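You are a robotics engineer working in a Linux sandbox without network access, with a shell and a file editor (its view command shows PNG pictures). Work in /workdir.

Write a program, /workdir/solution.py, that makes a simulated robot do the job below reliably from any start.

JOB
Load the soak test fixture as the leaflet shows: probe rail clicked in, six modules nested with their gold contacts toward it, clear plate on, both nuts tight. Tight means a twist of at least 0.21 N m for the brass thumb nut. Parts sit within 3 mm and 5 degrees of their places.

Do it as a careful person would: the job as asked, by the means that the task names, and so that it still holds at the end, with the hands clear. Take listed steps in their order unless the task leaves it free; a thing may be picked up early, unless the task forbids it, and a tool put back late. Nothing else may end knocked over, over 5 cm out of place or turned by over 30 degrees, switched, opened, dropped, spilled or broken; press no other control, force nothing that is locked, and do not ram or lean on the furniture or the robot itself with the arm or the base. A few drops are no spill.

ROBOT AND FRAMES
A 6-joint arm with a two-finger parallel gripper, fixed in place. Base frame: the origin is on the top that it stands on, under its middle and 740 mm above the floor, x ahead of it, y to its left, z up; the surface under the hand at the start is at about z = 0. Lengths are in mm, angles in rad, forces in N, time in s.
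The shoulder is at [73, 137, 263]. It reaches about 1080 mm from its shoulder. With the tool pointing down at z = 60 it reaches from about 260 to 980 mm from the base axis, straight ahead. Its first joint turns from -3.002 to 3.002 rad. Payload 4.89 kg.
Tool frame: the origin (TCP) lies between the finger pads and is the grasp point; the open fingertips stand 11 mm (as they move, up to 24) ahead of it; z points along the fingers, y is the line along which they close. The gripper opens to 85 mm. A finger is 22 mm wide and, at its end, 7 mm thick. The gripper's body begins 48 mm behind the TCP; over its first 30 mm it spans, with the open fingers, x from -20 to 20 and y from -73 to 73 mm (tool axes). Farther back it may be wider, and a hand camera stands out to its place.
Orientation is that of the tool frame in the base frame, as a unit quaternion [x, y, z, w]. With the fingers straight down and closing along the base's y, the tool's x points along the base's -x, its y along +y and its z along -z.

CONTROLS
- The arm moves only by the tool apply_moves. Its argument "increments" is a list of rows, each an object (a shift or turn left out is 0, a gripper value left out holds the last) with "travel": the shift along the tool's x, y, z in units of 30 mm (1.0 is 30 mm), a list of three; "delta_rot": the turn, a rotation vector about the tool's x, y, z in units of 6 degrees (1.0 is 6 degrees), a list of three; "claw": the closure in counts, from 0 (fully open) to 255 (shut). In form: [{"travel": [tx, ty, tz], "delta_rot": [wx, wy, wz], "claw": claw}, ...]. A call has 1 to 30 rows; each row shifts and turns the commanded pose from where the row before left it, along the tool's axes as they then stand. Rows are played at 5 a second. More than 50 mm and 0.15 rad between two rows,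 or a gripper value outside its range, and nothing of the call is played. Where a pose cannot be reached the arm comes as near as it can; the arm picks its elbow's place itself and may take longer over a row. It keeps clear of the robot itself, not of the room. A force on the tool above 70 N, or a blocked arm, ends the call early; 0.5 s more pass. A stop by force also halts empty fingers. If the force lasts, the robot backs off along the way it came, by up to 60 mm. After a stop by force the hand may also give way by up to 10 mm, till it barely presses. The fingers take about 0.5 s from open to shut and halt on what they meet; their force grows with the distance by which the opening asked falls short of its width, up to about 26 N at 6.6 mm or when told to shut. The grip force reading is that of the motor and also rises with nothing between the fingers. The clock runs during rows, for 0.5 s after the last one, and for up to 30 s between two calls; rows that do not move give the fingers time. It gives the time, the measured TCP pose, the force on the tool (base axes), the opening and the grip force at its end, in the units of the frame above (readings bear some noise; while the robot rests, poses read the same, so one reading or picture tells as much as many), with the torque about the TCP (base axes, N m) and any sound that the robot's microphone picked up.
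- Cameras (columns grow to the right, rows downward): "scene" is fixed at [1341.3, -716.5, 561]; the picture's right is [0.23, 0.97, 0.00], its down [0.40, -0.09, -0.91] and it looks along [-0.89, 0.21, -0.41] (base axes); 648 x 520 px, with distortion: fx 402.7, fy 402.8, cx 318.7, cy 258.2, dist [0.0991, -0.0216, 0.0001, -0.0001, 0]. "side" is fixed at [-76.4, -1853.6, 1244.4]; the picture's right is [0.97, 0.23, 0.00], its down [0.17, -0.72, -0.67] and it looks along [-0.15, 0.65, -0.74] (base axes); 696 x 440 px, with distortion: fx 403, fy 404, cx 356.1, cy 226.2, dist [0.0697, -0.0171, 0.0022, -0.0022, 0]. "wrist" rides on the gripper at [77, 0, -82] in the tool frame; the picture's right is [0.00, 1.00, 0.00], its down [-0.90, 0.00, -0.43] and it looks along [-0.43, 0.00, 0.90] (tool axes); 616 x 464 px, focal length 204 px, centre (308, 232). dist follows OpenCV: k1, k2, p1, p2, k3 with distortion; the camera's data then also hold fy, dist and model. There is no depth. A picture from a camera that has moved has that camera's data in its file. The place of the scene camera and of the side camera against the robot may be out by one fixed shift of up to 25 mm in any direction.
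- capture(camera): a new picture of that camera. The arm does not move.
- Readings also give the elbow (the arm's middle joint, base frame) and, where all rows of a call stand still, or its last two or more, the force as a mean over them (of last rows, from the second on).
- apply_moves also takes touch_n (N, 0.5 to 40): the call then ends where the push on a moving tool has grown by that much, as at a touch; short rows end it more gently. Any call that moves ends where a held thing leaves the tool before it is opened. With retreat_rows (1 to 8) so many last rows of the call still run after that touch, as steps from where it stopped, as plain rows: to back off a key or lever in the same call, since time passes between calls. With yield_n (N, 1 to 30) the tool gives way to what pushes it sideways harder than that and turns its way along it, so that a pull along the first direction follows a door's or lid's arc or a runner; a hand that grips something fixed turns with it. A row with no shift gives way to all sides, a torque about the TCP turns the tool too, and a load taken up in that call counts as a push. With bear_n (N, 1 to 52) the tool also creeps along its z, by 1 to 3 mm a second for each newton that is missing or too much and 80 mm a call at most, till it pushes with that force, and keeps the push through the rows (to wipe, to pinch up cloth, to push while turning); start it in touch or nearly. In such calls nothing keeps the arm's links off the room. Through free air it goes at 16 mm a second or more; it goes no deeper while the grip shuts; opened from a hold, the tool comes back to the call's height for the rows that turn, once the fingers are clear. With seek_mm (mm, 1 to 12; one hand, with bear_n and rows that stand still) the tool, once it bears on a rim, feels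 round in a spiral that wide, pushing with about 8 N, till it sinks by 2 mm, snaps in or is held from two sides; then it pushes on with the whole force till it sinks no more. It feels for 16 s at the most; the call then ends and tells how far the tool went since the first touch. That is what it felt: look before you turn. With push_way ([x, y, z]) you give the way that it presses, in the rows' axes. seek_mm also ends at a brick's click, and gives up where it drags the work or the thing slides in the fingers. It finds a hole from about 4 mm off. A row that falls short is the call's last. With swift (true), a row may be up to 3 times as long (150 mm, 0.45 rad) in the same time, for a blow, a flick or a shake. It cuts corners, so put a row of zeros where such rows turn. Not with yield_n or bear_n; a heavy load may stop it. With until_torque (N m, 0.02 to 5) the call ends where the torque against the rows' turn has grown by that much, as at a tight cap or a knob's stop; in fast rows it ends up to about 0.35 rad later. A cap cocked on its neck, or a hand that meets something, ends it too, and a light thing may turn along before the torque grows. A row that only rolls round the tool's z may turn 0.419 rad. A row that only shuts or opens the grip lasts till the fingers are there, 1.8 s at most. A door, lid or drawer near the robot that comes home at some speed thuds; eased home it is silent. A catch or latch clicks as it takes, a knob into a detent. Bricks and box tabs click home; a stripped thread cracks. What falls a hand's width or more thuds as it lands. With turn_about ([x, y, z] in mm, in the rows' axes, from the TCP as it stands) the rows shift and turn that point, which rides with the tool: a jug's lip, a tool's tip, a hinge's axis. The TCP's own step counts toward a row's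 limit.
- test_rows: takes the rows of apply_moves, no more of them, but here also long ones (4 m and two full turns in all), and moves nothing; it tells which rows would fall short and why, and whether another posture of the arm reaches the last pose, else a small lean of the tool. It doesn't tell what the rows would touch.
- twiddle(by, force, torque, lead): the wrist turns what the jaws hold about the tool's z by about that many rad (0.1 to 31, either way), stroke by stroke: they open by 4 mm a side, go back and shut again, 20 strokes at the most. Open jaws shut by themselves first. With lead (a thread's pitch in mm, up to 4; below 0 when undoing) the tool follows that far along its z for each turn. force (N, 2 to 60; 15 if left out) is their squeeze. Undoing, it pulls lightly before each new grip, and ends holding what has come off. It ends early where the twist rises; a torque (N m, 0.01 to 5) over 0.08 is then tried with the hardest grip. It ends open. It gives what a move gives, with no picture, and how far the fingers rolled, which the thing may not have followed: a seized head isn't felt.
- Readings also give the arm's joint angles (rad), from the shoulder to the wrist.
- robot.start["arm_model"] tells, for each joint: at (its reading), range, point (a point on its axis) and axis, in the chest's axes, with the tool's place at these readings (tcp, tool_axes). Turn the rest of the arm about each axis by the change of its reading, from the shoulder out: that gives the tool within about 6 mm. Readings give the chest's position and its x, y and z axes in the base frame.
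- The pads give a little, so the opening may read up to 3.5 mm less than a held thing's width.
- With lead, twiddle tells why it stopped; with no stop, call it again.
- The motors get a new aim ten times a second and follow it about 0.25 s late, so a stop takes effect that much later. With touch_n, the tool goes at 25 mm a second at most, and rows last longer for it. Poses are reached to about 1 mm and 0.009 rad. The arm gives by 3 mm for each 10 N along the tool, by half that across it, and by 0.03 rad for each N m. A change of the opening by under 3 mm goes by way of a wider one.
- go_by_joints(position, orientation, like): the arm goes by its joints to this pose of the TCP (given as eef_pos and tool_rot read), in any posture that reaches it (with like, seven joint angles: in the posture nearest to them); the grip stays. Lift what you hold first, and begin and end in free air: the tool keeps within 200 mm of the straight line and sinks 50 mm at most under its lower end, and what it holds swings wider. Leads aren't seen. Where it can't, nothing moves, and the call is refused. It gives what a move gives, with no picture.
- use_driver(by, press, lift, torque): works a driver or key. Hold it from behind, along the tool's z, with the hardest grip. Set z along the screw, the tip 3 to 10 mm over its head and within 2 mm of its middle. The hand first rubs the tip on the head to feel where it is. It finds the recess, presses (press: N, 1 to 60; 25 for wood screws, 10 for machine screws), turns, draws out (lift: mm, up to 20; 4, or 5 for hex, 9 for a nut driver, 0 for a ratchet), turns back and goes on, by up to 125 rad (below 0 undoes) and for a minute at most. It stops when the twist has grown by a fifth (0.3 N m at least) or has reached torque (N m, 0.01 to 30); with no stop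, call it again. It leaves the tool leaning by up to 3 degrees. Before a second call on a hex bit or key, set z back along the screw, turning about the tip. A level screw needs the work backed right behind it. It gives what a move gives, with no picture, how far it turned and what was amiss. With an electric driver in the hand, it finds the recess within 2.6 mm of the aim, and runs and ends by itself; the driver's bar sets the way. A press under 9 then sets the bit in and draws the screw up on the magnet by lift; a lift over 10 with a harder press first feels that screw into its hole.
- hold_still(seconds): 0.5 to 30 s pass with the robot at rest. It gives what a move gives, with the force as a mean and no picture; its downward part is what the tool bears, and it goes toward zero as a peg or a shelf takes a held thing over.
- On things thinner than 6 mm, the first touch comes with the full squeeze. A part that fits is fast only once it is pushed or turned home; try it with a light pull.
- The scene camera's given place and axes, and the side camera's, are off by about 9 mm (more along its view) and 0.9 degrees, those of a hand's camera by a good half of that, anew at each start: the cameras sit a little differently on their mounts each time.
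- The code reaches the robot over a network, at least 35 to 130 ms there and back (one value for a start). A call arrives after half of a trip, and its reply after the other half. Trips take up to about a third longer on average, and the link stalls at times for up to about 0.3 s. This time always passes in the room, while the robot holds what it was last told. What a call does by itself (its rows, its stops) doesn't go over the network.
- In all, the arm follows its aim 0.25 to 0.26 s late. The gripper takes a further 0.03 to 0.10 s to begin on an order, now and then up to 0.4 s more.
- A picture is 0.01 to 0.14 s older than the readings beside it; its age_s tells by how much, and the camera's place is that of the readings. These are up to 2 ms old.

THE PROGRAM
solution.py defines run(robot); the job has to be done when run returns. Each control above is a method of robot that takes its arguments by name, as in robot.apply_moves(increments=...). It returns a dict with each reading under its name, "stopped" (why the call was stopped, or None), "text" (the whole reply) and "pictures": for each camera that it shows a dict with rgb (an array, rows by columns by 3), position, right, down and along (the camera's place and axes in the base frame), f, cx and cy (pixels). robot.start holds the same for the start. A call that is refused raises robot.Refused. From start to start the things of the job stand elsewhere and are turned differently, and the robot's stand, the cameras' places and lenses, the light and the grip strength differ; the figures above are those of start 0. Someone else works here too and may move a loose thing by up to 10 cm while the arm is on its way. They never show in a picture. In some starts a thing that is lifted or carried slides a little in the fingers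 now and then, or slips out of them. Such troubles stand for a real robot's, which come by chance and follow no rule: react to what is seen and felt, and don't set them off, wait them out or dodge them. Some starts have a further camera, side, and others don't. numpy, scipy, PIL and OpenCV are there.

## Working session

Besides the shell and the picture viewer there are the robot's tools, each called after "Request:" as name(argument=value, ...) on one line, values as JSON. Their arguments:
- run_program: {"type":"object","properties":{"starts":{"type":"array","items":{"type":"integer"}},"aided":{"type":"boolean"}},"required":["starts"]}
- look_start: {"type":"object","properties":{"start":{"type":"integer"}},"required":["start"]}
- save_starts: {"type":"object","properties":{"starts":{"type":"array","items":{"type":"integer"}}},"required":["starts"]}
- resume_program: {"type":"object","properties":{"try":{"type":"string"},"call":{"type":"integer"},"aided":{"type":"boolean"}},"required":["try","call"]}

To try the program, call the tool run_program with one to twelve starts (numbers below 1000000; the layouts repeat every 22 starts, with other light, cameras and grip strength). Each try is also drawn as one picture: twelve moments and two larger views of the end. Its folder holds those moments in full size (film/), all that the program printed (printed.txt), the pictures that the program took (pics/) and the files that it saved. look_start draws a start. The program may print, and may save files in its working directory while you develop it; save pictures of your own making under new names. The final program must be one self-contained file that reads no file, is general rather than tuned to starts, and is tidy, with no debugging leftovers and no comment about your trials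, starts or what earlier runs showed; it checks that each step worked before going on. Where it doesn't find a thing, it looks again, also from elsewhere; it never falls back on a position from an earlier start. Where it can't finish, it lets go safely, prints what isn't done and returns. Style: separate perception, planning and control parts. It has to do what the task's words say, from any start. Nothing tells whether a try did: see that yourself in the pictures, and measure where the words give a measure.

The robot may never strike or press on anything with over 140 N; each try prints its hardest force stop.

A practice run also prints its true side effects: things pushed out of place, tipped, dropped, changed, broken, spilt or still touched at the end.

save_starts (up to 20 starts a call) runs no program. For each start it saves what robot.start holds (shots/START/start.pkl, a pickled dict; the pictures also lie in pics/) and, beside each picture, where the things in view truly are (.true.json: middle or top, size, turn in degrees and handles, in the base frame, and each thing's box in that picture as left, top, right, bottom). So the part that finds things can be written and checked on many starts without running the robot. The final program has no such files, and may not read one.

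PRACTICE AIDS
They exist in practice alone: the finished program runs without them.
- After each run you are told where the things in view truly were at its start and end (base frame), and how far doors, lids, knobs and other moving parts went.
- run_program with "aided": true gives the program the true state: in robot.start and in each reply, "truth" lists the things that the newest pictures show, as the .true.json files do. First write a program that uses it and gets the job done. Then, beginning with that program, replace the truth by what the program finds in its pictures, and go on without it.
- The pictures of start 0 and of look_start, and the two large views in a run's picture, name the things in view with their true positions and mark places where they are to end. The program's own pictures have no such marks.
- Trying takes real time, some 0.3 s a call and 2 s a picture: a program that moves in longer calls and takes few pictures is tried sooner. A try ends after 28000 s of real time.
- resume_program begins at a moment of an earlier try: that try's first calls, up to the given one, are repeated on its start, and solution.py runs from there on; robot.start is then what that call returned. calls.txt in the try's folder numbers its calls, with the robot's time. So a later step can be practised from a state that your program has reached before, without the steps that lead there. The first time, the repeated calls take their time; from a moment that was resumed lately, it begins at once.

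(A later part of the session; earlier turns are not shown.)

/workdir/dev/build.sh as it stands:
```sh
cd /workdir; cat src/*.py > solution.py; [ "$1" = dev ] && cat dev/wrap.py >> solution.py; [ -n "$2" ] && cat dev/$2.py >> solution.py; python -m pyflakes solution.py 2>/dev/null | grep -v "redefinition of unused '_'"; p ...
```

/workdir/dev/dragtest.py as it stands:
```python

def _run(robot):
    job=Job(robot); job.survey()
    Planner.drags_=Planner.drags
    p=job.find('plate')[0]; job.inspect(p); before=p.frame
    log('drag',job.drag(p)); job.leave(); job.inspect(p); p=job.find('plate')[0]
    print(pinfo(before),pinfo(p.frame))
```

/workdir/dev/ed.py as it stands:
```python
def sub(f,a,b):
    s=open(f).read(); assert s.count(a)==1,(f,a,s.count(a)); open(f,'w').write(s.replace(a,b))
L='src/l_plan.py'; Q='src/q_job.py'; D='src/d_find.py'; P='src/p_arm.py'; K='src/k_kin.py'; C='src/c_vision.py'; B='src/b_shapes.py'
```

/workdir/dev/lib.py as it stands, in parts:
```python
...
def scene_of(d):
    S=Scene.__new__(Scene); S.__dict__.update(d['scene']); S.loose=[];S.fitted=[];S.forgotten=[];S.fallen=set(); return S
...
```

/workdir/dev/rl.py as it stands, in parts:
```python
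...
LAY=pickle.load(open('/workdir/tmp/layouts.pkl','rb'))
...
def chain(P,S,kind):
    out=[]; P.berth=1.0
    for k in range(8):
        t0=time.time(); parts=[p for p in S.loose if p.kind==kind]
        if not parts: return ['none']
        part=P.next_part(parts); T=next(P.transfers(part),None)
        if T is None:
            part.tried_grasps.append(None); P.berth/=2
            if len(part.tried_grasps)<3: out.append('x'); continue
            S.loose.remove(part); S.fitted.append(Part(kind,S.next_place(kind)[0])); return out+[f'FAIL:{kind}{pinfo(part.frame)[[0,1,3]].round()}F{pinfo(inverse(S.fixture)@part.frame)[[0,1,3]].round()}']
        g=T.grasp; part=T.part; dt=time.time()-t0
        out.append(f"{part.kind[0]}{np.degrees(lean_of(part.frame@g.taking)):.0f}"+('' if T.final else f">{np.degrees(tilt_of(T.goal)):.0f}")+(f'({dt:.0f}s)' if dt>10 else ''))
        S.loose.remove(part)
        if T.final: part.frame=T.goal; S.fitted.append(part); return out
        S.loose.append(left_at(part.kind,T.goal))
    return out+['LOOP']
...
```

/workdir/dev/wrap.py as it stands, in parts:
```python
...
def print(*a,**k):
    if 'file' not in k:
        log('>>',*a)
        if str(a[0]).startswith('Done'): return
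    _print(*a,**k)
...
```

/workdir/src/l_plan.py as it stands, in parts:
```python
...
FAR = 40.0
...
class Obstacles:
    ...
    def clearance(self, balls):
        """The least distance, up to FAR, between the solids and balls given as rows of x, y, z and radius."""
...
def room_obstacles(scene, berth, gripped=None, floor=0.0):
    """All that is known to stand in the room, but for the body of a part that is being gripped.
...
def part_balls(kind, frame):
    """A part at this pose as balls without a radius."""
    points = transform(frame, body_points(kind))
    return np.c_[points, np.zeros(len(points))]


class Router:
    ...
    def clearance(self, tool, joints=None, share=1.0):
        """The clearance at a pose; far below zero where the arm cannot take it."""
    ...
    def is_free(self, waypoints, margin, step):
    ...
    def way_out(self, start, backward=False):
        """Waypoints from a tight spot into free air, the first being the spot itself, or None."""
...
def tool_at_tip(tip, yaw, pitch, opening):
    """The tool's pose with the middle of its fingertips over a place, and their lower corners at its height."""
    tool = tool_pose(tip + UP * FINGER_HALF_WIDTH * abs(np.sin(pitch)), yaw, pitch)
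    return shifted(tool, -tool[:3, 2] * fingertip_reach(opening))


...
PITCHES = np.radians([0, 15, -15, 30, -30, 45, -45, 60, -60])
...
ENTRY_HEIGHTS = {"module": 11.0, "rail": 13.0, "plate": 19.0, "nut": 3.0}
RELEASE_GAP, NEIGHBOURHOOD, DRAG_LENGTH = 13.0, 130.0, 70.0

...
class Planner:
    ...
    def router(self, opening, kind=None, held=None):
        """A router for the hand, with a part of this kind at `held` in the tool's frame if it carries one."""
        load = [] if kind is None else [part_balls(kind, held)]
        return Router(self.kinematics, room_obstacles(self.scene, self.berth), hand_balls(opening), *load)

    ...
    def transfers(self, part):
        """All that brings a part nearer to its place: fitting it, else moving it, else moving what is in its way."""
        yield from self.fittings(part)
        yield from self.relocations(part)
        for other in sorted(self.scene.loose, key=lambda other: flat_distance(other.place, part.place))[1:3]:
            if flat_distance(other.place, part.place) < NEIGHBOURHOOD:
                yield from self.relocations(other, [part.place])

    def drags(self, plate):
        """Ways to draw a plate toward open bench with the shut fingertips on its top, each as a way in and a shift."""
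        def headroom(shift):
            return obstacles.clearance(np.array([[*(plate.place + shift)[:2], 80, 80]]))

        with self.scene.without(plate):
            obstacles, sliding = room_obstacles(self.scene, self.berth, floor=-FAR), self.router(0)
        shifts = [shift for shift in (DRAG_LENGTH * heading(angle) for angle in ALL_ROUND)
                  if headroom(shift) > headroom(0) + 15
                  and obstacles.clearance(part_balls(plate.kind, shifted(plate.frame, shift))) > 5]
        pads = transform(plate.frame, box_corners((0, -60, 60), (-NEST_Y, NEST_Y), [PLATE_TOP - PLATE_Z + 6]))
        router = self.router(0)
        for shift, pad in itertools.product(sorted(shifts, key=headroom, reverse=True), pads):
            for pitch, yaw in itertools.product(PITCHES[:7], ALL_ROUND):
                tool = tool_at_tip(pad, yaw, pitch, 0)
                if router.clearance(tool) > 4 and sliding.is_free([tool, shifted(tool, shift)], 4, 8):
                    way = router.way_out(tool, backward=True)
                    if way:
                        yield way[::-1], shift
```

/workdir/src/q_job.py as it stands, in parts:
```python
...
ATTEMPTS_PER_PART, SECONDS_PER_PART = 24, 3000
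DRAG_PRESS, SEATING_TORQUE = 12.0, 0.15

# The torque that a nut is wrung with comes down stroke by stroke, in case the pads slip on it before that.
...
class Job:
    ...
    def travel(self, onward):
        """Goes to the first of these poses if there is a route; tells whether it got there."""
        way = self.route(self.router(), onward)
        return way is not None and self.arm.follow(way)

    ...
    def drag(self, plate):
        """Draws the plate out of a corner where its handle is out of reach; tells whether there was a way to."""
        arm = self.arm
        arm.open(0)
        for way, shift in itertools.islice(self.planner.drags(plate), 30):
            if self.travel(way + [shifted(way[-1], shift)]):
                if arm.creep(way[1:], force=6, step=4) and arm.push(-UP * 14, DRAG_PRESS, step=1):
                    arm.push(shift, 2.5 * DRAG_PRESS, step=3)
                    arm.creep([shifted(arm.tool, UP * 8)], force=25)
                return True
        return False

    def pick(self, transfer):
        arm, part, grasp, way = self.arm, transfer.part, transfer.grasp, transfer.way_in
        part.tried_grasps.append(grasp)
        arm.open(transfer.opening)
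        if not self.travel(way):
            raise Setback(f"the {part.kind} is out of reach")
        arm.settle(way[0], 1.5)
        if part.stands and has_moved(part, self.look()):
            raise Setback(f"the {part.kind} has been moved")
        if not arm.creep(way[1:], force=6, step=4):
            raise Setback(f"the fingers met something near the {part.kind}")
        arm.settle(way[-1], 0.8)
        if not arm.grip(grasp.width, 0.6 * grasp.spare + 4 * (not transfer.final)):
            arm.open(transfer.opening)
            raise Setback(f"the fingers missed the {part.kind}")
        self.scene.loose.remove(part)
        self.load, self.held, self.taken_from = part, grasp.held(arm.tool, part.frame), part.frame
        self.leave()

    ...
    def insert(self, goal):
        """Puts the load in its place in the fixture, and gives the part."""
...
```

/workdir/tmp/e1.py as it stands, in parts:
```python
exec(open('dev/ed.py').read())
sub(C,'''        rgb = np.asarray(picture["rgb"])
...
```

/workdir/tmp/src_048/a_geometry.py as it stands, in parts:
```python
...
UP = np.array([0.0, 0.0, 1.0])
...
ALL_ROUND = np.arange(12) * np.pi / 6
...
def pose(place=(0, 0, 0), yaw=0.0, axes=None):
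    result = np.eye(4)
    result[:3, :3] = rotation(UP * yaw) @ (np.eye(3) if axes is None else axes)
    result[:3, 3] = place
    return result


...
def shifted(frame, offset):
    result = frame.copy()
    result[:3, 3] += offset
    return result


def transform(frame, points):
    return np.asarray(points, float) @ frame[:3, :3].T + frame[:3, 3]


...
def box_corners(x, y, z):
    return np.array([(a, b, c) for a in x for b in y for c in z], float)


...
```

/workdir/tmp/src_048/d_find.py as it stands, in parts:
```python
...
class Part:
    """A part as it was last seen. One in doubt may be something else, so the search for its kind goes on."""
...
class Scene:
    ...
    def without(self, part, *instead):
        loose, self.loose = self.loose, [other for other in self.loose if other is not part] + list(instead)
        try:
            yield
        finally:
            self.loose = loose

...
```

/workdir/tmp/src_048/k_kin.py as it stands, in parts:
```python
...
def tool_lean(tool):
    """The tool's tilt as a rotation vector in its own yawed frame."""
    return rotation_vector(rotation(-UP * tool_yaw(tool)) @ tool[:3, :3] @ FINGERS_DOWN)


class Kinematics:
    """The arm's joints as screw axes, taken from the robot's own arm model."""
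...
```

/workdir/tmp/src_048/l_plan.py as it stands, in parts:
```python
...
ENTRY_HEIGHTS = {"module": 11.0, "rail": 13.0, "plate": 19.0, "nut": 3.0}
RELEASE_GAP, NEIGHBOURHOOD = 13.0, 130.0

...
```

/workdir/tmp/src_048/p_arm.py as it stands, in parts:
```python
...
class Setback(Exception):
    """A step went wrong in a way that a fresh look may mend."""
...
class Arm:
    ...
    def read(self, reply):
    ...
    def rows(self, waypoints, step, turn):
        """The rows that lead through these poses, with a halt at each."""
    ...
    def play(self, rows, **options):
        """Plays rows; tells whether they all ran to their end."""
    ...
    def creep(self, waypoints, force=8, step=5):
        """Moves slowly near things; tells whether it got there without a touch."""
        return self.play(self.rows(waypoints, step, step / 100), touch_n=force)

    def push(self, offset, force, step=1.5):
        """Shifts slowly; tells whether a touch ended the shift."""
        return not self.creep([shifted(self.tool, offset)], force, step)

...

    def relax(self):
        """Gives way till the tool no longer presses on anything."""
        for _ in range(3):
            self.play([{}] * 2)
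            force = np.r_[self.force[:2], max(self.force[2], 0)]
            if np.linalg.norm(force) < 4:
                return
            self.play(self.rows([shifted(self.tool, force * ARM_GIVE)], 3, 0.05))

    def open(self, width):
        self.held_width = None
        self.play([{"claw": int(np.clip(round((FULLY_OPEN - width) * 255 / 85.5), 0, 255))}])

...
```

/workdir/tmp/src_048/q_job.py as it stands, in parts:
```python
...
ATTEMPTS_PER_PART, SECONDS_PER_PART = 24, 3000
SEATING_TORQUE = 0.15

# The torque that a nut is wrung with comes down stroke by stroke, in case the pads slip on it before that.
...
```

Request:
run_program(starts=[3,13,5,1], aided=true)

```text
start 3: the program ran to its end; ended at 114 s after 73 calls; force stops 0; side effects: none; picture: runs/049_start3/film.png
truly, at the start (base frame, mm): silver sensor module middle [841.0, -303.0, 18.0], turned -137.0 degrees; silver sensor module middle [936.0, -202.0, 14.0], turned 115.0 degrees; silver sensor module middle [792.0, -115.0, 14.0], turned -143.0 degrees; silver sensor module middle [598.0, -63.0, 14.0], turned 175.0 degrees; silver sensor module middle [670.0, -126.0, 14.0], turned 145.0 degrees; silver sensor module middle [740.0, -348.0, 18.0], turned -114.0 degrees; clear hold-down plate middle [128.0, -295.0, 19.0], turned -39.0 degrees; white probe rail middle [528.0, -414.0, 13.0], turned 19.0 degrees; brass thumb nut middle [774.0, -474.0, 7.0], turned -145.0 degrees; brass thumb nut middle [549.0, -147.0, 7.0], turned -113.0 degrees
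truly, at the end (base frame, mm): silver sensor module middle [841.0, -303.0, 18.0], turned -137.0 degrees; silver sensor module middle [936.0, -202.0, 14.0], turned 115.0 degrees; silver sensor module middle [792.0, -115.0, 14.0], turned -143.0 degrees; silver sensor module middle [598.0, -63.0, 14.0], turned 175.0 degrees; silver sensor module middle [670.0, -126.0, 14.0], turned 145.0 degrees; silver sensor module middle [740.0, -348.0, 18.0], turned -114.0 degrees; clear hold-down plate middle [101.0, -332.0, 19.0], turned -51.0 degrees; white probe rail middle [528.0, -414.0, 13.0], turned 19.0 degrees; brass thumb nut middle [774.0, -474.0, 7.0], turned -145.0 degrees; brass thumb nut middle [549.0, -147.0, 7.0], turned -113.0 degrees; leaflet middle [480.0, -579.0, 133.0], turned -180.0 degrees
[ 128.9 -294.8    0.   140.9    0. ] [ 100.7 -332.     0.   129.2    0. ]

start 13: the program ran to its end; ended at 119 s after 75 calls; force stops 0; side effects: none; picture: runs/049_start13/film.png
truly, at the start (base frame, mm): silver sensor module middle [822.0, -327.0, 18.0], turned -177.0 degrees; silver sensor module middle [612.0, -153.0, 14.0], turned 101.0 degrees; silver sensor module middle [440.0, -139.0, 14.0], turned 156.0 degrees; silver sensor module middle [698.0, -335.0, 18.0], turned -23.0 degrees; silver sensor module middle [954.0, -287.0, 14.0], turned 18.0 degrees; silver sensor module middle [709.0, -202.0, 14.0], turned -123.0 degrees; clear hold-down plate middle [163.0, -292.0, 19.0], turned 178.0 degrees; white probe rail middle [415.0, -400.0, 13.0], turned 7.0 degrees; brass thumb nut middle [588.0, -391.0, 7.0], turned 166.0 degrees; brass thumb nut middle [626.0, -83.0, 7.0], turned 134.0 degrees; leaflet middle [544.0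, -559.0, 133.0], turned -177.0 degrees
truly, at the end (base frame, mm): silver sensor module middle [822.0, -327.0, 18.0], turned -177.0 degrees; silver sensor module middle [612.0, -153.0, 14.0], turned 101.0 degrees; silver sensor module middle [440.0, -139.0, 14.0], turned 156.0 degrees; silver sensor module middle [698.0, -335.0, 18.0], turned -23.0 degrees; silver sensor module middle [954.0, -287.0, 14.0], turned 18.0 degrees; silver sensor module middle [709.0, -202.0, 14.0], turned -123.0 degrees; clear hold-down plate middle [163.0, -292.0, 19.0], turned 178.0 degrees; white probe rail middle [415.0, -400.0, 13.0], turned 7.0 degrees; brass thumb nut middle [588.0, -391.0, 7.0], turned 166.0 degrees; brass thumb nut middle [626.0, -83.0, 7.0], turned 134.0 degrees; leaflet middle [544.0, -559.0, 133.0], turned -177.0 degrees
[ 163.9 -291.4    0.    -2.7    0. ] [ 164.1 -291.6    0.    -2.7    0. ]

start 5: the program ran to its end; ended at 112 s after 73 calls; force stops 0; side effects: none; picture: runs/049_start5/film.png
truly, at the start (base frame, mm): silver sensor module middle [825.0, -455.0, 14.0], turned 57.0 degrees; silver sensor module middle [547.0, -99.0, 14.0], turned -124.0 degrees; silver sensor module middle [742.0, -470.0, 14.0], turned 93.0 degrees; silver sensor module middle [758.0, -165.0, 14.0], turned -119.0 degrees; silver sensor module middle [936.0, -222.0, 14.0], turned 115.0 degrees; silver sensor module middle [561.0, -421.0, 14.0], turned -170.0 degrees; clear hold-down plate middle [182.0, -291.0, 19.0], turned -178.0 degrees; white probe rail middle [133.0, -486.0, 13.0], turned 57.0 degrees; brass thumb nut middle [412.0, -110.0, 7.0], turned -121.0 degrees; brass thumb nut middle [712.0, -102.0, 7.0], turned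 -141.0 degrees; leaflet middle [480.0, -579.0, 133.0], turned -180.0 degrees
truly, at the end (base frame, mm): silver sensor module middle [825.0, -455.0, 14.0], turned 57.0 degrees; silver sensor module middle [547.0, -99.0, 14.0], turned -124.0 degrees; silver sensor module middle [742.0, -470.0, 14.0], turned 93.0 degrees; silver sensor module middle [758.0, -165.0, 14.0], turned -119.0 degrees; silver sensor module middle [936.0, -222.0, 14.0], turned 115.0 degrees; silver sensor module middle [561.0, -421.0, 14.0], turned -170.0 degrees; clear hold-down plate middle [182.0, -291.0, 19.0], turned -178.0 degrees; white probe rail middle [133.0, -486.0, 13.0], turned 57.0 degrees; brass thumb nut middle [412.0, -110.0, 7.0], turned -121.0 degrees; brass thumb nut middle [712.0, -102.0, 7.0], turned -141.0 degrees; leaflet middle [480.0, -579.0, 133.0], turned -180.0 degrees
[ 182.4 -291.1    0.     2.5    0. ] [ 182.5 -291.1    0.     2.5    0. ]

start 1: the program ran to its end; ended at 116 s after 73 calls; force stops 0; side effects: none; picture: runs/049_start1/film.png
truly, at the start (base frame, mm): silver sensor module middle [844.0, -385.0, 18.0], turned -128.0 degrees; silver sensor module middle [660.0, -118.0, 14.0], turned 54.0 degrees; silver sensor module middle [791.0, -116.0, 14.0], turned -135.0 degrees; silver sensor module middle [580.0, -107.0, 14.0], turned -128.0 degrees; silver sensor module middle [941.0, -386.0, 14.0], turned -140.0 degrees; silver sensor module middle [537.0, -444.0, 14.0], turned 33.0 degrees; clear hold-down plate middle [135.0, -271.0, 19.0], turned 179.0 degrees; white probe rail middle [307.0, -394.0, 13.0], turned -14.0 degrees; brass thumb nut middle [456.0, -170.0, 7.0], turned 27.0 degrees; brass thumb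 nut middle [520.0, -377.0, 7.0], turned 117.0 degrees; leaflet middle [505.0, -583.0, 133.0], turned 180.0 degrees
truly, at the end (base frame, mm): silver sensor module middle [844.0, -385.0, 18.0], turned -128.0 degrees; silver sensor module middle [660.0, -118.0, 14.0], turned 54.0 degrees; silver sensor module middle [791.0, -116.0, 14.0], turned -135.0 degrees; silver sensor module middle [580.0, -107.0, 14.0], turned -128.0 degrees; silver sensor module middle [941.0, -386.0, 14.0], turned -140.0 degrees; silver sensor module middle [537.0, -444.0, 14.0], turned 33.0 degrees; clear hold-down plate middle [135.0, -271.0, 19.0], turned 179.0 degrees; white probe rail middle [307.0, -394.0, 13.0], turned -14.0 degrees; brass thumb nut middle [456.0, -170.0, 7.0], turned 27.0 degrees; brass thumb nut middle [520.0, -377.0, 7.0], turned 117.0 degrees
[ 134.4 -271.     0.    -0.4    0. ] [ 134.6 -270.8    0.    -0.5    0. ]
```

```bash
cd /workdir && for s in 3 13 5 1; do grep -v "cannot\|fixture\|found\|cpu" runs/049_start$s/log.txt | cut -c1-150; echo; done
```

```text
[92|18]   push 12.0 went -3.0 True F [-0.3 -0.7  1. ]
[98|18]   push 30.0 went 1.6 False F [ 0.2  0.5 -0.5]
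[99|18] drag True
[114|20] >> [ 128.9 -294.8    0.   140.9    0. ] [ 100.7 -332.     0.   129.2    0. ]

[98|18]   push 12.0 went -8.2 True F [1.1 0.4 1.7]
[104|18]   push 30.0 went -1.1 False F [ 0.5 -0.3  0.2]
[105|18] drag True
[119|20] >> [ 163.9 -291.4    0.    -2.7    0. ] [ 164.1 -291.6    0.    -2.7    0. ]

[91|18]   push 12.0 went -6.4 True F [0.6 0.6 1.6]
[97|18]   push 30.0 went 1.2 False F [ 0.1 -0.7 -0.4]
[98|18] drag True
[112|20] >> [ 182.4 -291.1    0.     2.5    0. ] [ 182.5 -291.1    0.     2.5    0. ]

[92|18]   push 12.0 went -6.7 True F [0.8 0.  2. ]
[98|18]   push 30.0 went 2.0 False F [0.3 0.  0.7]
[99|18] drag True
[116|20] >> [ 134.4 -271.     0.    -0.4    0. ] [ 134.6 -270.8    0.    -0.5    0. ]
```

```bash
cd /workdir && export OMP_NUM_THREADS=1 OPENBLAS_NUM_THREADS=1 && python - <<'E'
exec(open('dev/ed.py').read())
sub(Q,'''arm.push(-UP * 14, DRAG_PRESS, step=1):
                    arm.push(shift, 2.5 * DRAG_PRESS, step=3)
                    arm.creep([shifted(arm.tool, UP * 8)], force=25)
''','''arm.push(-UP * 12, force=4, step=1):
                    arm.wipe(shift, 12)
''')
sub(Q,'DRAG_PRESS, SEATING_TORQUE = 12.0, 0.15\n','SEATING_TORQUE = 0.15\n')
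sub(P,'''    def relax(self):''','''    def wipe(self, offset, force):
        """Shifts while bearing down on what lies under the fingertips, then lifts them off."""
        self.play(self.rows([shifted(self.tool, offset)], 3, 0.03), bear_n=force, push_way=(-self.tool[2, :3]).tolist())
        self.creep([shifted(self.tool, UP * 10)], force=30)

    def relax(self):''')
E
sed -i "s/^def _run(robot):/@patch(Arm,'play')\ndef _(old,s,rows,**k):\n    r=old(s,rows,**k)\n    if 'bear_n' in k: log('   bear',r,s.tool[:3,3],s.force)\n    return r\ndef _run(robot):/" dev/dragtest.py; bash dev/build.sh dev dragtest; awk 'length>120' src/*.py
```

```text
2296 solution.py
```

Request:
run_program(starts=[13,5,1], aided=true)

```text
start 13: the program ran to its end; ended at 113 s after 75 calls; force stops 1, the hardest at 70 N; side effects: none; picture: runs/050_start13/film.png
truly, at the start (base frame, mm): silver sensor module middle [822.0, -327.0, 18.0], turned -177.0 degrees; silver sensor module middle [612.0, -153.0, 14.0], turned 101.0 degrees; silver sensor module middle [440.0, -139.0, 14.0], turned 156.0 degrees; silver sensor module middle [698.0, -335.0, 18.0], turned -23.0 degrees; silver sensor module middle [954.0, -287.0, 14.0], turned 18.0 degrees; silver sensor module middle [709.0, -202.0, 14.0], turned -123.0 degrees; clear hold-down plate middle [163.0, -292.0, 19.0], turned 178.0 degrees; white probe rail middle [415.0, -400.0, 13.0], turned 7.0 degrees; brass thumb nut middle [588.0, -391.0, 7.0], turned 166.0 degrees; brass thumb nut middle [626.0, -83.0, 7.0], turned 134.0 degrees; leaflet middle [544.0, -559.0, 133.0], turned -177.0 degrees
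truly, at the end (base frame, mm): silver sensor module middle [822.0, -327.0, 18.0], turned -177.0 degrees; silver sensor module middle [612.0, -153.0, 14.0], turned 101.0 degrees; silver sensor module middle [440.0, -139.0, 14.0], turned 156.0 degrees; silver sensor module middle [698.0, -335.0, 18.0], turned -23.0 degrees; silver sensor module middle [954.0, -287.0, 14.0], turned 18.0 degrees; silver sensor module middle [709.0, -202.0, 14.0], turned -123.0 degrees; clear hold-down plate middle [163.0, -292.0, 19.0], turned 178.0 degrees; white probe rail middle [415.0, -400.0, 13.0], turned 7.0 degrees; brass thumb nut middle [588.0, -391.0, 7.0], turned 166.0 degrees; brass thumb nut middle [626.0, -83.0, 7.0], turned 134.0 degrees; leaflet middle [544.0, -559.0, 133.0], turned -177.0 degrees
[ 164.  -291.5    0.    -2.6    0. ] [ 164.2 -291.7    0.    -2.6    0. ]

start 5: the program ran to its end; ended at 107 s after 73 calls; force stops 1, the hardest at 70 N; side effects: none; picture: runs/050_start5/film.png
truly, at the start (base frame, mm): silver sensor module middle [825.0, -455.0, 14.0], turned 57.0 degrees; silver sensor module middle [547.0, -99.0, 14.0], turned -124.0 degrees; silver sensor module middle [742.0, -470.0, 14.0], turned 93.0 degrees; silver sensor module middle [758.0, -165.0, 14.0], turned -119.0 degrees; silver sensor module middle [936.0, -222.0, 14.0], turned 115.0 degrees; silver sensor module middle [561.0, -421.0, 14.0], turned -170.0 degrees; clear hold-down plate middle [182.0, -291.0, 19.0], turned -178.0 degrees; white probe rail middle [133.0, -486.0, 13.0], turned 57.0 degrees; brass thumb nut middle [412.0, -110.0, 7.0], turned -121.0 degrees; brass thumb nut middle [712.0, -102.0, 7.0], turned -141.0 degrees; leaflet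 middle [480.0, -579.0, 133.0], turned -180.0 degrees
truly, at the end (base frame, mm): silver sensor module middle [825.0, -455.0, 14.0], turned 57.0 degrees; silver sensor module middle [547.0, -99.0, 14.0], turned -124.0 degrees; silver sensor module middle [742.0, -470.0, 14.0], turned 93.0 degrees; silver sensor module middle [758.0, -165.0, 14.0], turned -119.0 degrees; silver sensor module middle [936.0, -222.0, 14.0], turned 115.0 degrees; silver sensor module middle [561.0, -421.0, 14.0], turned -170.0 degrees; clear hold-down plate middle [182.0, -291.0, 19.0], turned -178.0 degrees; white probe rail middle [133.0, -486.0, 13.0], turned 57.0 degrees; brass thumb nut middle [412.0, -110.0, 7.0], turned -121.0 degrees; brass thumb nut middle [712.0, -102.0, 7.0], turned -141.0 degrees; leaflet middle [480.0, -579.0, 133.0], turned -180.0 degrees
[ 182.4 -291.4    0.     2.5    0. ] [ 182.8 -291.     0.     2.6    0. ]

start 1: the program ran to its end; ended at 116 s after 73 calls; force stops 1, the hardest at 70 N; side effects: none; picture: runs/050_start1/film.png
truly, at the start (base frame, mm): silver sensor module middle [844.0, -385.0, 18.0], turned -128.0 degrees; silver sensor module middle [660.0, -118.0, 14.0], turned 54.0 degrees; silver sensor module middle [791.0, -116.0, 14.0], turned -135.0 degrees; silver sensor module middle [580.0, -107.0, 14.0], turned -128.0 degrees; silver sensor module middle [941.0, -386.0, 14.0], turned -140.0 degrees; silver sensor module middle [537.0, -444.0, 14.0], turned 33.0 degrees; clear hold-down plate middle [135.0, -271.0, 19.0], turned 179.0 degrees; white probe rail middle [307.0, -394.0, 13.0], turned -14.0 degrees; brass thumb nut middle [456.0, -170.0, 7.0], turned 27.0 degrees; brass thumb nut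 middle [520.0, -377.0, 7.0], turned 117.0 degrees; leaflet middle [505.0, -583.0, 133.0], turned 180.0 degrees
truly, at the end (base frame, mm): silver sensor module middle [844.0, -385.0, 18.0], turned -128.0 degrees; silver sensor module middle [660.0, -118.0, 14.0], turned 54.0 degrees; silver sensor module middle [791.0, -116.0, 14.0], turned -135.0 degrees; silver sensor module middle [580.0, -107.0, 14.0], turned -128.0 degrees; silver sensor module middle [941.0, -386.0, 14.0], turned -140.0 degrees; silver sensor module middle [537.0, -444.0, 14.0], turned 33.0 degrees; clear hold-down plate middle [135.0, -271.0, 19.0], turned 179.0 degrees; white probe rail middle [307.0, -394.0, 13.0], turned -14.0 degrees; brass thumb nut middle [456.0, -170.0, 7.0], turned 27.0 degrees; brass thumb nut middle [520.0, -377.0, 7.0], turned 117.0 degrees
[ 134.5 -271.     0.    -0.6    0. ] [ 134.5 -270.8    0.    -0.5    0. ]
```

```bash
cd /workdir && for s in 13 5 1; do grep -v "cannot\|fixture\|found\|cpu" runs/050_start$s/log.txt | cut -c1-150; echo; done
```

```text
[97|18]   push 4 went -8.2 True F [ 0.6 -0.2  0.1]
[98|18]    LIMIT t: 97.9 | eef_pos: [168.8, -338.4, 40.0] | tool_rot: [0.002, 0.992, 0.0, -0.128] | ft_force: [0.4, 0.3, -0.6] | ft_torque: [-0.07, 0.
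[98|18]    ! the force on the tool passed its limit at 70 N (   [168.8, -338.4, 40.0] 0.0  
[98|18]    bear False [ 168.8 -338.4   40. ] [ 0.4  0.3 -0.6]
[99|18] drag True
[113|20] >> [ 164.  -291.5    0.    -2.6    0. ] [ 164.2 -291.7    0.    -2.6    0. ]

[91|18]   push 4 went -6.3 True F [ 0.2 -0.3  0.3]
[92|18]    LIMIT t: 92.4 | eef_pos: [183.3, -338.5, 39.9] | tool_rot: [0.001, 0.992, 0.003, -0.128] | ft_force: [-0.8, 0.4, 1.5] | ft_torque: [-0.03, 
[92|18]    ! the force on the tool passed its limit at 70 N (   [183.3, -338.5, 39.9] 0.0  
[92|18]    bear False [ 183.3 -338.5   39.9] [-0.8  0.4  1.5]
[94|18] drag True
[107|20] >> [ 182.4 -291.4    0.     2.5    0. ] [ 182.8 -291.     0.     2.6    0. ]

[92|18]   push 4 went -6.5 True F [-1.2 -0.4  0.2]
[97|18]    LIMIT t: 96.8 | eef_pos: [81.3, -350.3, 26.1] | tool_rot: [0.701, 0.701, 0.092, -0.095] | ft_force: [-0.2, 0.0, 1.2] | ft_torque: [-0.02, 0
[97|18]    ! the force on the tool passed its limit at 70 N (   [81.3, -350.3, 26.1] 0.0  
[97|18]    bear False [  81.3 -350.3   26.1] [-0.2  0.   1.2]
[98|18] drag True
[116|20] >> [ 134.5 -271.     0.    -0.6    0. ] [ 134.5 -270.8    0.    -0.5    0. ]
```

```bash
cd /workdir && export OMP_NUM_THREADS=1 OPENBLAS_NUM_THREADS=1 && cp tmp/src_048/p_arm.py src/ && python - <<'E'
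exec(open('dev/ed.py').read())
s=open(L).read(); s=s[:s.index('    def drags(self, plate):')]
s+='''    def shoves(self, plate):
        """Ways to swing a plate's handle into the open by pushing on a long edge, near its end, with shut fingers.

        Each is a way in, the tool's pose after the push, and about where the plate then lies."""
        def headroom(frame):
            over_handle = transform(frame, box_corners((-30, 30), [0], [80]))
            return max(obstacles.clearance(np.array([[*point, 80]])) for point in over_handle)

        with self.scene.without(plate):
            obstacles, pushing = room_obstacles(self.scene, self.berth, floor=-FAR), self.router(0)
        coming = self.router(0)
        for end, side in itertools.product((-1, 1), repeat=2):
            swung = plate.frame @ pose((-67 * end, 0, 0), -0.45 * end * side) @ pose((67 * end, 0, 0))
            if headroom(swung) < headroom(plate.frame) + 15 or obstacles.clearance(part_balls("plate", swung)) < 8:
                continue
            for pitch, yaw in itertools.product(PITCHES, ALL_ROUND):
                before = tool_at_tip(transform(plate.frame, (100 * end, 76 * side, 7)), yaw, pitch, 0)
                after = shifted(before, -90 * side * plate.frame[:3, 1])
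                if coming.clearance(before) > 3 and pushing.is_free([before, after], 4, 8) and pushing.way_out(after):
                    way = coming.way_out(before, backward=True)
                    if way:
                        yield way[::-1], after, swung
'''
open(L,'w').write(s)
sub(L,'RELEASE_GAP, NEIGHBOURHOOD, DRAG_LENGTH = 13.0, 130.0, 70.0','RELEASE_GAP, NEIGHBOURHOOD = 13.0, 130.0')
s=open(Q).read(); a=s.index('        part.tried_grasps.append(None)\n'); b=s.index('    def pick(self')
s=s[:a]+'''        if kind == "plate" and part.stands and self.shove(part):
            raise Setback("the plate had to be pushed into the open first")
        part.tried_grasps.append(None)
        part.in_doubt = part.tried_grasps.count(None) % 3 == 0
        planner.berth /= 2.5
        raise Setback(f"there is no way to take the {kind}")

    def shove(self, plate):
        """Pushes the plate out of a corner where its handle is out of reach; tells whether there was a way to."""
        self.arm.open(0)
        for way, after, swung in itertools.islice(self.planner.shoves(plate), 30):
            if self.travel(way + [after]):
                if not self.arm.creep(way[1:], force=6, step=4) or not self.arm.creep([after], force=20, step=2):
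                    return False
                plate.frame = swung
                return self.arm.creep([shifted(after, 0.15 * (way[-1] - after)[:3, 3])])
        return False

'''+s[b:]
open(Q,'w').write(s)
E
sed -i "/Planner.drags_/d; s/job.drag(p)/job.shove(p)/" dev/dragtest.py; bash dev/build.sh dev dragtest; awk 'length>120' src/*.py
cat > tmp/dg.py <<'E'
import sys; sys.path.insert(0,'/workdir/dev')
from rl import *
for b,x,y,a in ((1,47,-246,179),(10,102,-189,179),(21,91,-188,178),(21,81,-208,178),(13,97,-229,178),(21,21,-223,178),(2,56,-251,175),(1,83,-231,179),(21,81,-255,178)):
    l=LAY[b]; S=scene_of(l); K=Kinematics(l['start']); S.loose=[Part(*p) for p in l['parts'] if p[0]=='nut']; p=Part('plate',pose((x,y,0),np.radians(a))); S.loose.append(p); P=Planner(K,S); t=time.time(); print(b,x,y,end=' ')
    for k in range(3):
        r=next(P.shoves(p),None)
        if not r: print('NO SHOVE',end=' '); break
        print(r[0][-1][:3,3].round(),np.degrees(tool_lean(r[0][-1]))[1].round(),end=' '); p.frame=r[2]
        T=next(P.transfers(p),None)
        if T: print('OK',T.final,end=' '); break
    print(round(time.time()-t,1),flush=True)
E
timeout 300 python tmp/dg.py
```

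```text
2293 solution.py
1 47 -246 [ 165. -172.   32.] 45.0 OK True 0.5
10 102 -189 [ 209. -125.   33.] 30.0 OK False 3.4
21 91 -188 [ 204. -122.   33.] 30.0 [ 219. -196.   33.] 30.0 OK True 1.8
21 81 -208 [ 194. -142.   33.] 30.0 OK True 0.6
13 97 -229 [ 212. -157.   33.] 30.0 OK True 0.6
21 21 -223 NO SHOVE 0.3
2 56 -251 [ 173. -190.   33.] 30.0 OK True 0.5
1 83 -231 [ 195. -163.   33.] 30.0 OK True 0.6
21 81 -255 [ 196. -183.   33.] 30.0 OK True 0.4
```

Request:
run_program(starts=[13,5,3], aided=true)

```text
start 13: the program ran to its end; ended at 120 s after 75 calls; force stops 0; side effects: none; picture: runs/051_start13/film.png
truly, at the start (base frame, mm): silver sensor module middle [822.0, -327.0, 18.0], turned -177.0 degrees; silver sensor module middle [612.0, -153.0, 14.0], turned 101.0 degrees; silver sensor module middle [440.0, -139.0, 14.0], turned 156.0 degrees; silver sensor module middle [698.0, -335.0, 18.0], turned -23.0 degrees; silver sensor module middle [954.0, -287.0, 14.0], turned 18.0 degrees; silver sensor module middle [709.0, -202.0, 14.0], turned -123.0 degrees; clear hold-down plate middle [163.0, -292.0, 19.0], turned 178.0 degrees; white probe rail middle [415.0, -400.0, 13.0], turned 7.0 degrees; brass thumb nut middle [588.0, -391.0, 7.0], turned 166.0 degrees; brass thumb nut middle [626.0, -83.0, 7.0], turned 134.0 degrees; leaflet middle [544.0, -559.0, 133.0], turned -177.0 degrees
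truly, at the end (base frame, mm): silver sensor module middle [822.0, -327.0, 18.0], turned -177.0 degrees; silver sensor module middle [612.0, -153.0, 14.0], turned 101.0 degrees; silver sensor module middle [440.0, -139.0, 14.0], turned 156.0 degrees; silver sensor module middle [698.0, -335.0, 18.0], turned -23.0 degrees; silver sensor module middle [954.0, -287.0, 14.0], turned 18.0 degrees; silver sensor module middle [709.0, -202.0, 14.0], turned -123.0 degrees; clear hold-down plate middle [181.0, -213.0, 19.0], turned 101.0 degrees; white probe rail middle [415.0, -400.0, 13.0], turned 7.0 degrees; brass thumb nut middle [588.0, -391.0, 7.0], turned 166.0 degrees; brass thumb nut middle [626.0, -83.0, 7.0], turned 134.0 degrees; leaflet middle [544.0, -559.0, 133.0], turned -177.0 degrees
[ 163.7 -291.5    0.    -2.7    0. ] [ 182.  -213.     0.   100.4    0. ]

start 5: the program ran to its end; ended at 88 s after 65 calls; force stops 0; side effects: none; picture: runs/051_start5/film.png
truly, at the start (base frame, mm): silver sensor module middle [825.0, -455.0, 14.0], turned 57.0 degrees; silver sensor module middle [547.0, -99.0, 14.0], turned -124.0 degrees; silver sensor module middle [742.0, -470.0, 14.0], turned 93.0 degrees; silver sensor module middle [758.0, -165.0, 14.0], turned -119.0 degrees; silver sensor module middle [936.0, -222.0, 14.0], turned 115.0 degrees; silver sensor module middle [561.0, -421.0, 14.0], turned -170.0 degrees; clear hold-down plate middle [182.0, -291.0, 19.0], turned -178.0 degrees; white probe rail middle [133.0, -486.0, 13.0], turned 57.0 degrees; brass thumb nut middle [412.0, -110.0, 7.0], turned -121.0 degrees; brass thumb nut middle [712.0, -102.0, 7.0], turned -141.0 degrees; leaflet middle [480.0, -579.0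, 133.0], turned -180.0 degrees
truly, at the end (base frame, mm): silver sensor module middle [825.0, -455.0, 14.0], turned 57.0 degrees; silver sensor module middle [547.0, -99.0, 14.0], turned -124.0 degrees; silver sensor module middle [742.0, -470.0, 14.0], turned 93.0 degrees; silver sensor module middle [758.0, -165.0, 14.0], turned -119.0 degrees; silver sensor module middle [936.0, -222.0, 14.0], turned 115.0 degrees; silver sensor module middle [561.0, -421.0, 14.0], turned -170.0 degrees; clear hold-down plate middle [182.0, -291.0, 19.0], turned -178.0 degrees; white probe rail middle [133.0, -486.0, 13.0], turned 57.0 degrees; brass thumb nut middle [412.0, -110.0, 7.0], turned -121.0 degrees; brass thumb nut middle [712.0, -102.0, 7.0], turned -141.0 degrees; leaflet middle [480.0, -579.0, 133.0], turned -180.0 degrees
[ 182.4 -291.2    0.     2.5    0. ] [ 182.5 -291.3    0.     2.5    0. ]

start 3: the program ran to its end; ended at 119 s after 73 calls; force stops 0; side effects: none; picture: runs/051_start3/film.png
truly, at the start (base frame, mm): silver sensor module middle [841.0, -303.0, 18.0], turned -137.0 degrees; silver sensor module middle [936.0, -202.0, 14.0], turned 115.0 degrees; silver sensor module middle [792.0, -115.0, 14.0], turned -143.0 degrees; silver sensor module middle [598.0, -63.0, 14.0], turned 175.0 degrees; silver sensor module middle [670.0, -126.0, 14.0], turned 145.0 degrees; silver sensor module middle [740.0, -348.0, 18.0], turned -114.0 degrees; clear hold-down plate middle [128.0, -295.0, 19.0], turned -39.0 degrees; white probe rail middle [528.0, -414.0, 13.0], turned 19.0 degrees; brass thumb nut middle [774.0, -474.0, 7.0], turned -145.0 degrees; brass thumb nut middle [549.0, -147.0, 7.0], turned -113.0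 degrees
truly, at the end (base frame, mm): silver sensor module middle [841.0, -303.0, 18.0], turned -137.0 degrees; silver sensor module middle [936.0, -202.0, 14.0], turned 115.0 degrees; silver sensor module middle [792.0, -115.0, 14.0], turned -143.0 degrees; silver sensor module middle [598.0, -63.0, 14.0], turned 175.0 degrees; silver sensor module middle [670.0, -126.0, 14.0], turned 145.0 degrees; silver sensor module middle [740.0, -348.0, 18.0], turned -114.0 degrees; clear hold-down plate middle [104.0, -307.0, 19.0], turned -71.0 degrees; white probe rail middle [528.0, -414.0, 13.0], turned 19.0 degrees; brass thumb nut middle [774.0, -474.0, 7.0], turned -145.0 degrees; brass thumb nut middle [549.0, -147.0, 7.0], turned -113.0 degrees
[ 128.4 -294.8    0.   141.     0. ] [ 104.5 -306.9    0.   109.5    0. ]
```

```bash
cd /workdir && for s in 13 5 3; do grep -v "cannot\|fixture\|found\|cpu" runs/051_start$s/log.txt | cut -c1-150; echo; done
```

```text
[106|18] drag False
[120|20] >> [ 163.7 -291.5    0.    -2.7    0. ] [ 182.  -213.     0.   100.4    0. ]

[82|18] drag False
[88|20] >> [ 182.4 -291.2    0.     2.5    0. ] [ 182.5 -291.3    0.     2.5    0. ]

[102|18] drag True
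[119|20] >> [ 128.4 -294.8    0.   141.     0. ] [ 104.5 -306.9    0.   109.5    0. ]
```

```bash
cd /workdir && ls -la && ls tmp | head -50 && diff -rq src tmp/src_048; wc -l tmp/solution_048.py solution.py; cat dev/build.sh
```

```text
total 164
drwxr-xr-x   9 agent agent   4096 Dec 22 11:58 .
drwxr-xr-x  22 root  root    4096 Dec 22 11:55 ..
drwxr-xr-x   2 agent agent   4096 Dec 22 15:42 dev
-rw-r--r--   1 agent agent      0 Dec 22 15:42 log.txt
-rw-r--r--   1 agent agent    860 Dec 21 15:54 mont.py
drwxr-xr-x   2 agent agent   4096 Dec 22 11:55 pics
drwxr-xr-x 209 agent agent  12288 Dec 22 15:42 runs
drwxr-xr-x  24 agent agent   4096 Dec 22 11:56 shots
-rw-r--r--   1 agent agent 116581 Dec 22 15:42 solution.py
drwxr-xr-x   2 agent agent   4096 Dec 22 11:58 src
drwxr-xr-x   3 agent agent   4096 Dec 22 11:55 start0
drwxr-xr-x  11 agent agent   4096 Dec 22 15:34 tmp
a.png
a.py
b.png
b.py
b2.py
bf.pkl
bf.py
bf2.py
bf3.py
c.png
cal1.npy
cs.pkl
cs.py
cs2.py
d.png
d10.py
d19.py
d7.py
dg.py
dt.py
dt2.py
dt3.py
dt4.py
e1.py
e2.py
e3.py
e4.py
e5.py
e6.py
e7.py
fx.pkl
fx58.0.pkl
fx58.2.pkl
fx59.0.pkl
fx59.1.pkl
fx60.1.pkl
fx60.2.pkl
fx61.0.pkl
fx61.1.pkl
fx61.2.pkl
fx64.1.pkl
fx64.2.pkl
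fx65.0.pkl
fx65.1.pkl
fx65.2.pkl
fx66.0.pkl
fx66.1.pkl
g1.py
hv_014_start29.pkl
hv_014_start41.pkl
Files src/l_plan.py and tmp/src_048/l_plan.py differ
Files src/q_job.py and tmp/src_048/q_job.py differ
  2144 tmp/solution_048.py
  2293 solution.py
  4437 total
cd /workdir; cat src/*.py > solution.py; [ "$1" = dev ] && cat dev/wrap.py >> solution.py; [ -n "$2" ] && cat dev/$2.py >> solution.py; python -m pyflakes solution.py 2>/dev/null | grep -v "redefinition of unused '_'"; python -c "import solution" ; wc -l solution.py
```

```bash
cd /workdir && diff -ru tmp/src_048 src | head -300
```

```text
diff -ru tmp/src_048/l_plan.py src/l_plan.py
--- tmp/src_048/l_plan.py	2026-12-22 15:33:26.617388336 +0000
+++ src/l_plan.py	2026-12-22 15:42:16.667992482 +0000
@@ -158,6 +158,12 @@
                 yield tool
 
 
+def tool_at_tip(tip, yaw, pitch, opening):
+    """The tool's pose with the middle of its fingertips over a place, and their lower corners at its height."""
+    tool = tool_pose(tip + UP * FINGER_HALF_WIDTH * abs(np.sin(pitch)), yaw, pitch)
+    return shifted(tool, -tool[:3, 2] * fingertip_reach(opening))
+
+
 class Grasp:
     """A way to take a part: the tool's pose in the part's frame before and after the fingers close.
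 
@@ -169,9 +175,9 @@
         self.width = float(np.linalg.norm(heading(yaw + np.pi / 2) @ attitude[:3, :3] * GRIP_SIZES[kind]))
         if kind == "nut":
             tip = tip - heading(yaw) * FINGER_HALF_WIDTH * np.cos(pitch) * np.sign(pitch)
-        square = tool_pose(tip + UP * FINGER_HALF_WIDTH * abs(np.sin(pitch)), yaw, pitch)
-        holding = shifted(square, -square[:3, 2] * fingertip_reach(self.width))
-        taking = nudged(holding, np.r_[0, 0, 4 * abs(roll), roll * heading(yaw)], square[:3, 3])
+        holding = tool_at_tip(tip, yaw, pitch, self.width)
+        fingertips = transform(holding, UP * fingertip_reach(self.width))
+        taking = nudged(holding, np.r_[0, 0, 4 * abs(roll), roll * heading(yaw)], fingertips)
         self.holding, self.taking = inverse(attitude) @ holding, inverse(attitude) @ taking
         self.cost = cost + 1.5 * abs(pitch) + 10 * abs(roll) + RANK_COSTS[rank]
         self.spare, self.rank = 28 * abs(roll), rank
@@ -385,3 +391,26 @@
         for other in sorted(self.scene.loose, key=lambda other: flat_distance(other.place, part.place))[1:3]:
             if flat_distance(other.place, part.place) < NEIGHBOURHOOD:
                 yield from self.relocations(other, [part.place])
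+
+    def shoves(self, plate):
+        """Ways to swing a plate's handle into the open by pushing on a long edge, near its end, with shut fingers.
+
+        Each is a way in, the tool's pose after the push, and about where the plate then lies."""
+        def headroom(frame):
+            over_handle = transform(frame, box_corners((-30, 30), [0], [80]))
+            return max(obstacles.clearance(np.array([[*point, 80]])) for point in over_handle)
+
+        with self.scene.without(plate):
+            obstacles, pushing = room_obstacles(self.scene, self.berth, floor=-FAR), self.router(0)
+        coming = self.router(0)
+        for end, side in itertools.product((-1, 1), repeat=2):
+            swung = plate.frame @ pose((-67 * end, 0, 0), -0.45 * end * side) @ pose((67 * end, 0, 0))
+            if headroom(swung) < headroom(plate.frame) + 15 or obstacles.clearance(part_balls("plate", swung)) < 8:
+                continue
+            for pitch, yaw in itertools.product(PITCHES, ALL_ROUND):
+                before = tool_at_tip(transform(plate.frame, (100 * end, 76 * side, 7)), yaw, pitch, 0)
+                after = shifted(before, -90 * side * plate.frame[:3, 1])
+                if coming.clearance(before) > 3 and pushing.is_free([before, after], 4, 8) and pushing.way_out(after):
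+                    way = coming.way_out(before, backward=True)
+                    if way:
+                        yield way[::-1], after, swung
diff -ru tmp/src_048/q_job.py src/q_job.py
--- tmp/src_048/q_job.py	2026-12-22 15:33:26.617369546 +0000
+++ src/q_job.py	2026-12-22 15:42:16.668120842 +0000
@@ -184,11 +184,24 @@
         for transfer in planner.transfers(part):
             if self.route(planner.router(transfer.opening), transfer.way_in):
                 return transfer
+        if kind == "plate" and part.stands and self.shove(part):
+            raise Setback("the plate had to be pushed into the open first")
         part.tried_grasps.append(None)
         part.in_doubt = part.tried_grasps.count(None) % 3 == 0
         planner.berth /= 2.5
         raise Setback(f"there is no way to take the {kind}")
 
+    def shove(self, plate):
+        """Pushes the plate out of a corner where its handle is out of reach; tells whether there was a way to."""
+        self.arm.open(0)
+        for way, after, swung in itertools.islice(self.planner.shoves(plate), 30):
+            if self.travel(way + [after]):
+                if not self.arm.creep(way[1:], force=6, step=4) or not self.arm.creep([after], force=20, step=2):
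+                    return False
+                plate.frame = swung
+                return self.arm.creep([shifted(after, 0.15 * (way[-1] - after)[:3, 3])])
+        return False
+
     def pick(self, transfer):
         arm, part, grasp, way = self.arm, transfer.part, transfer.grasp, transfer.way_in
         part.tried_grasps.append(grasp)
```

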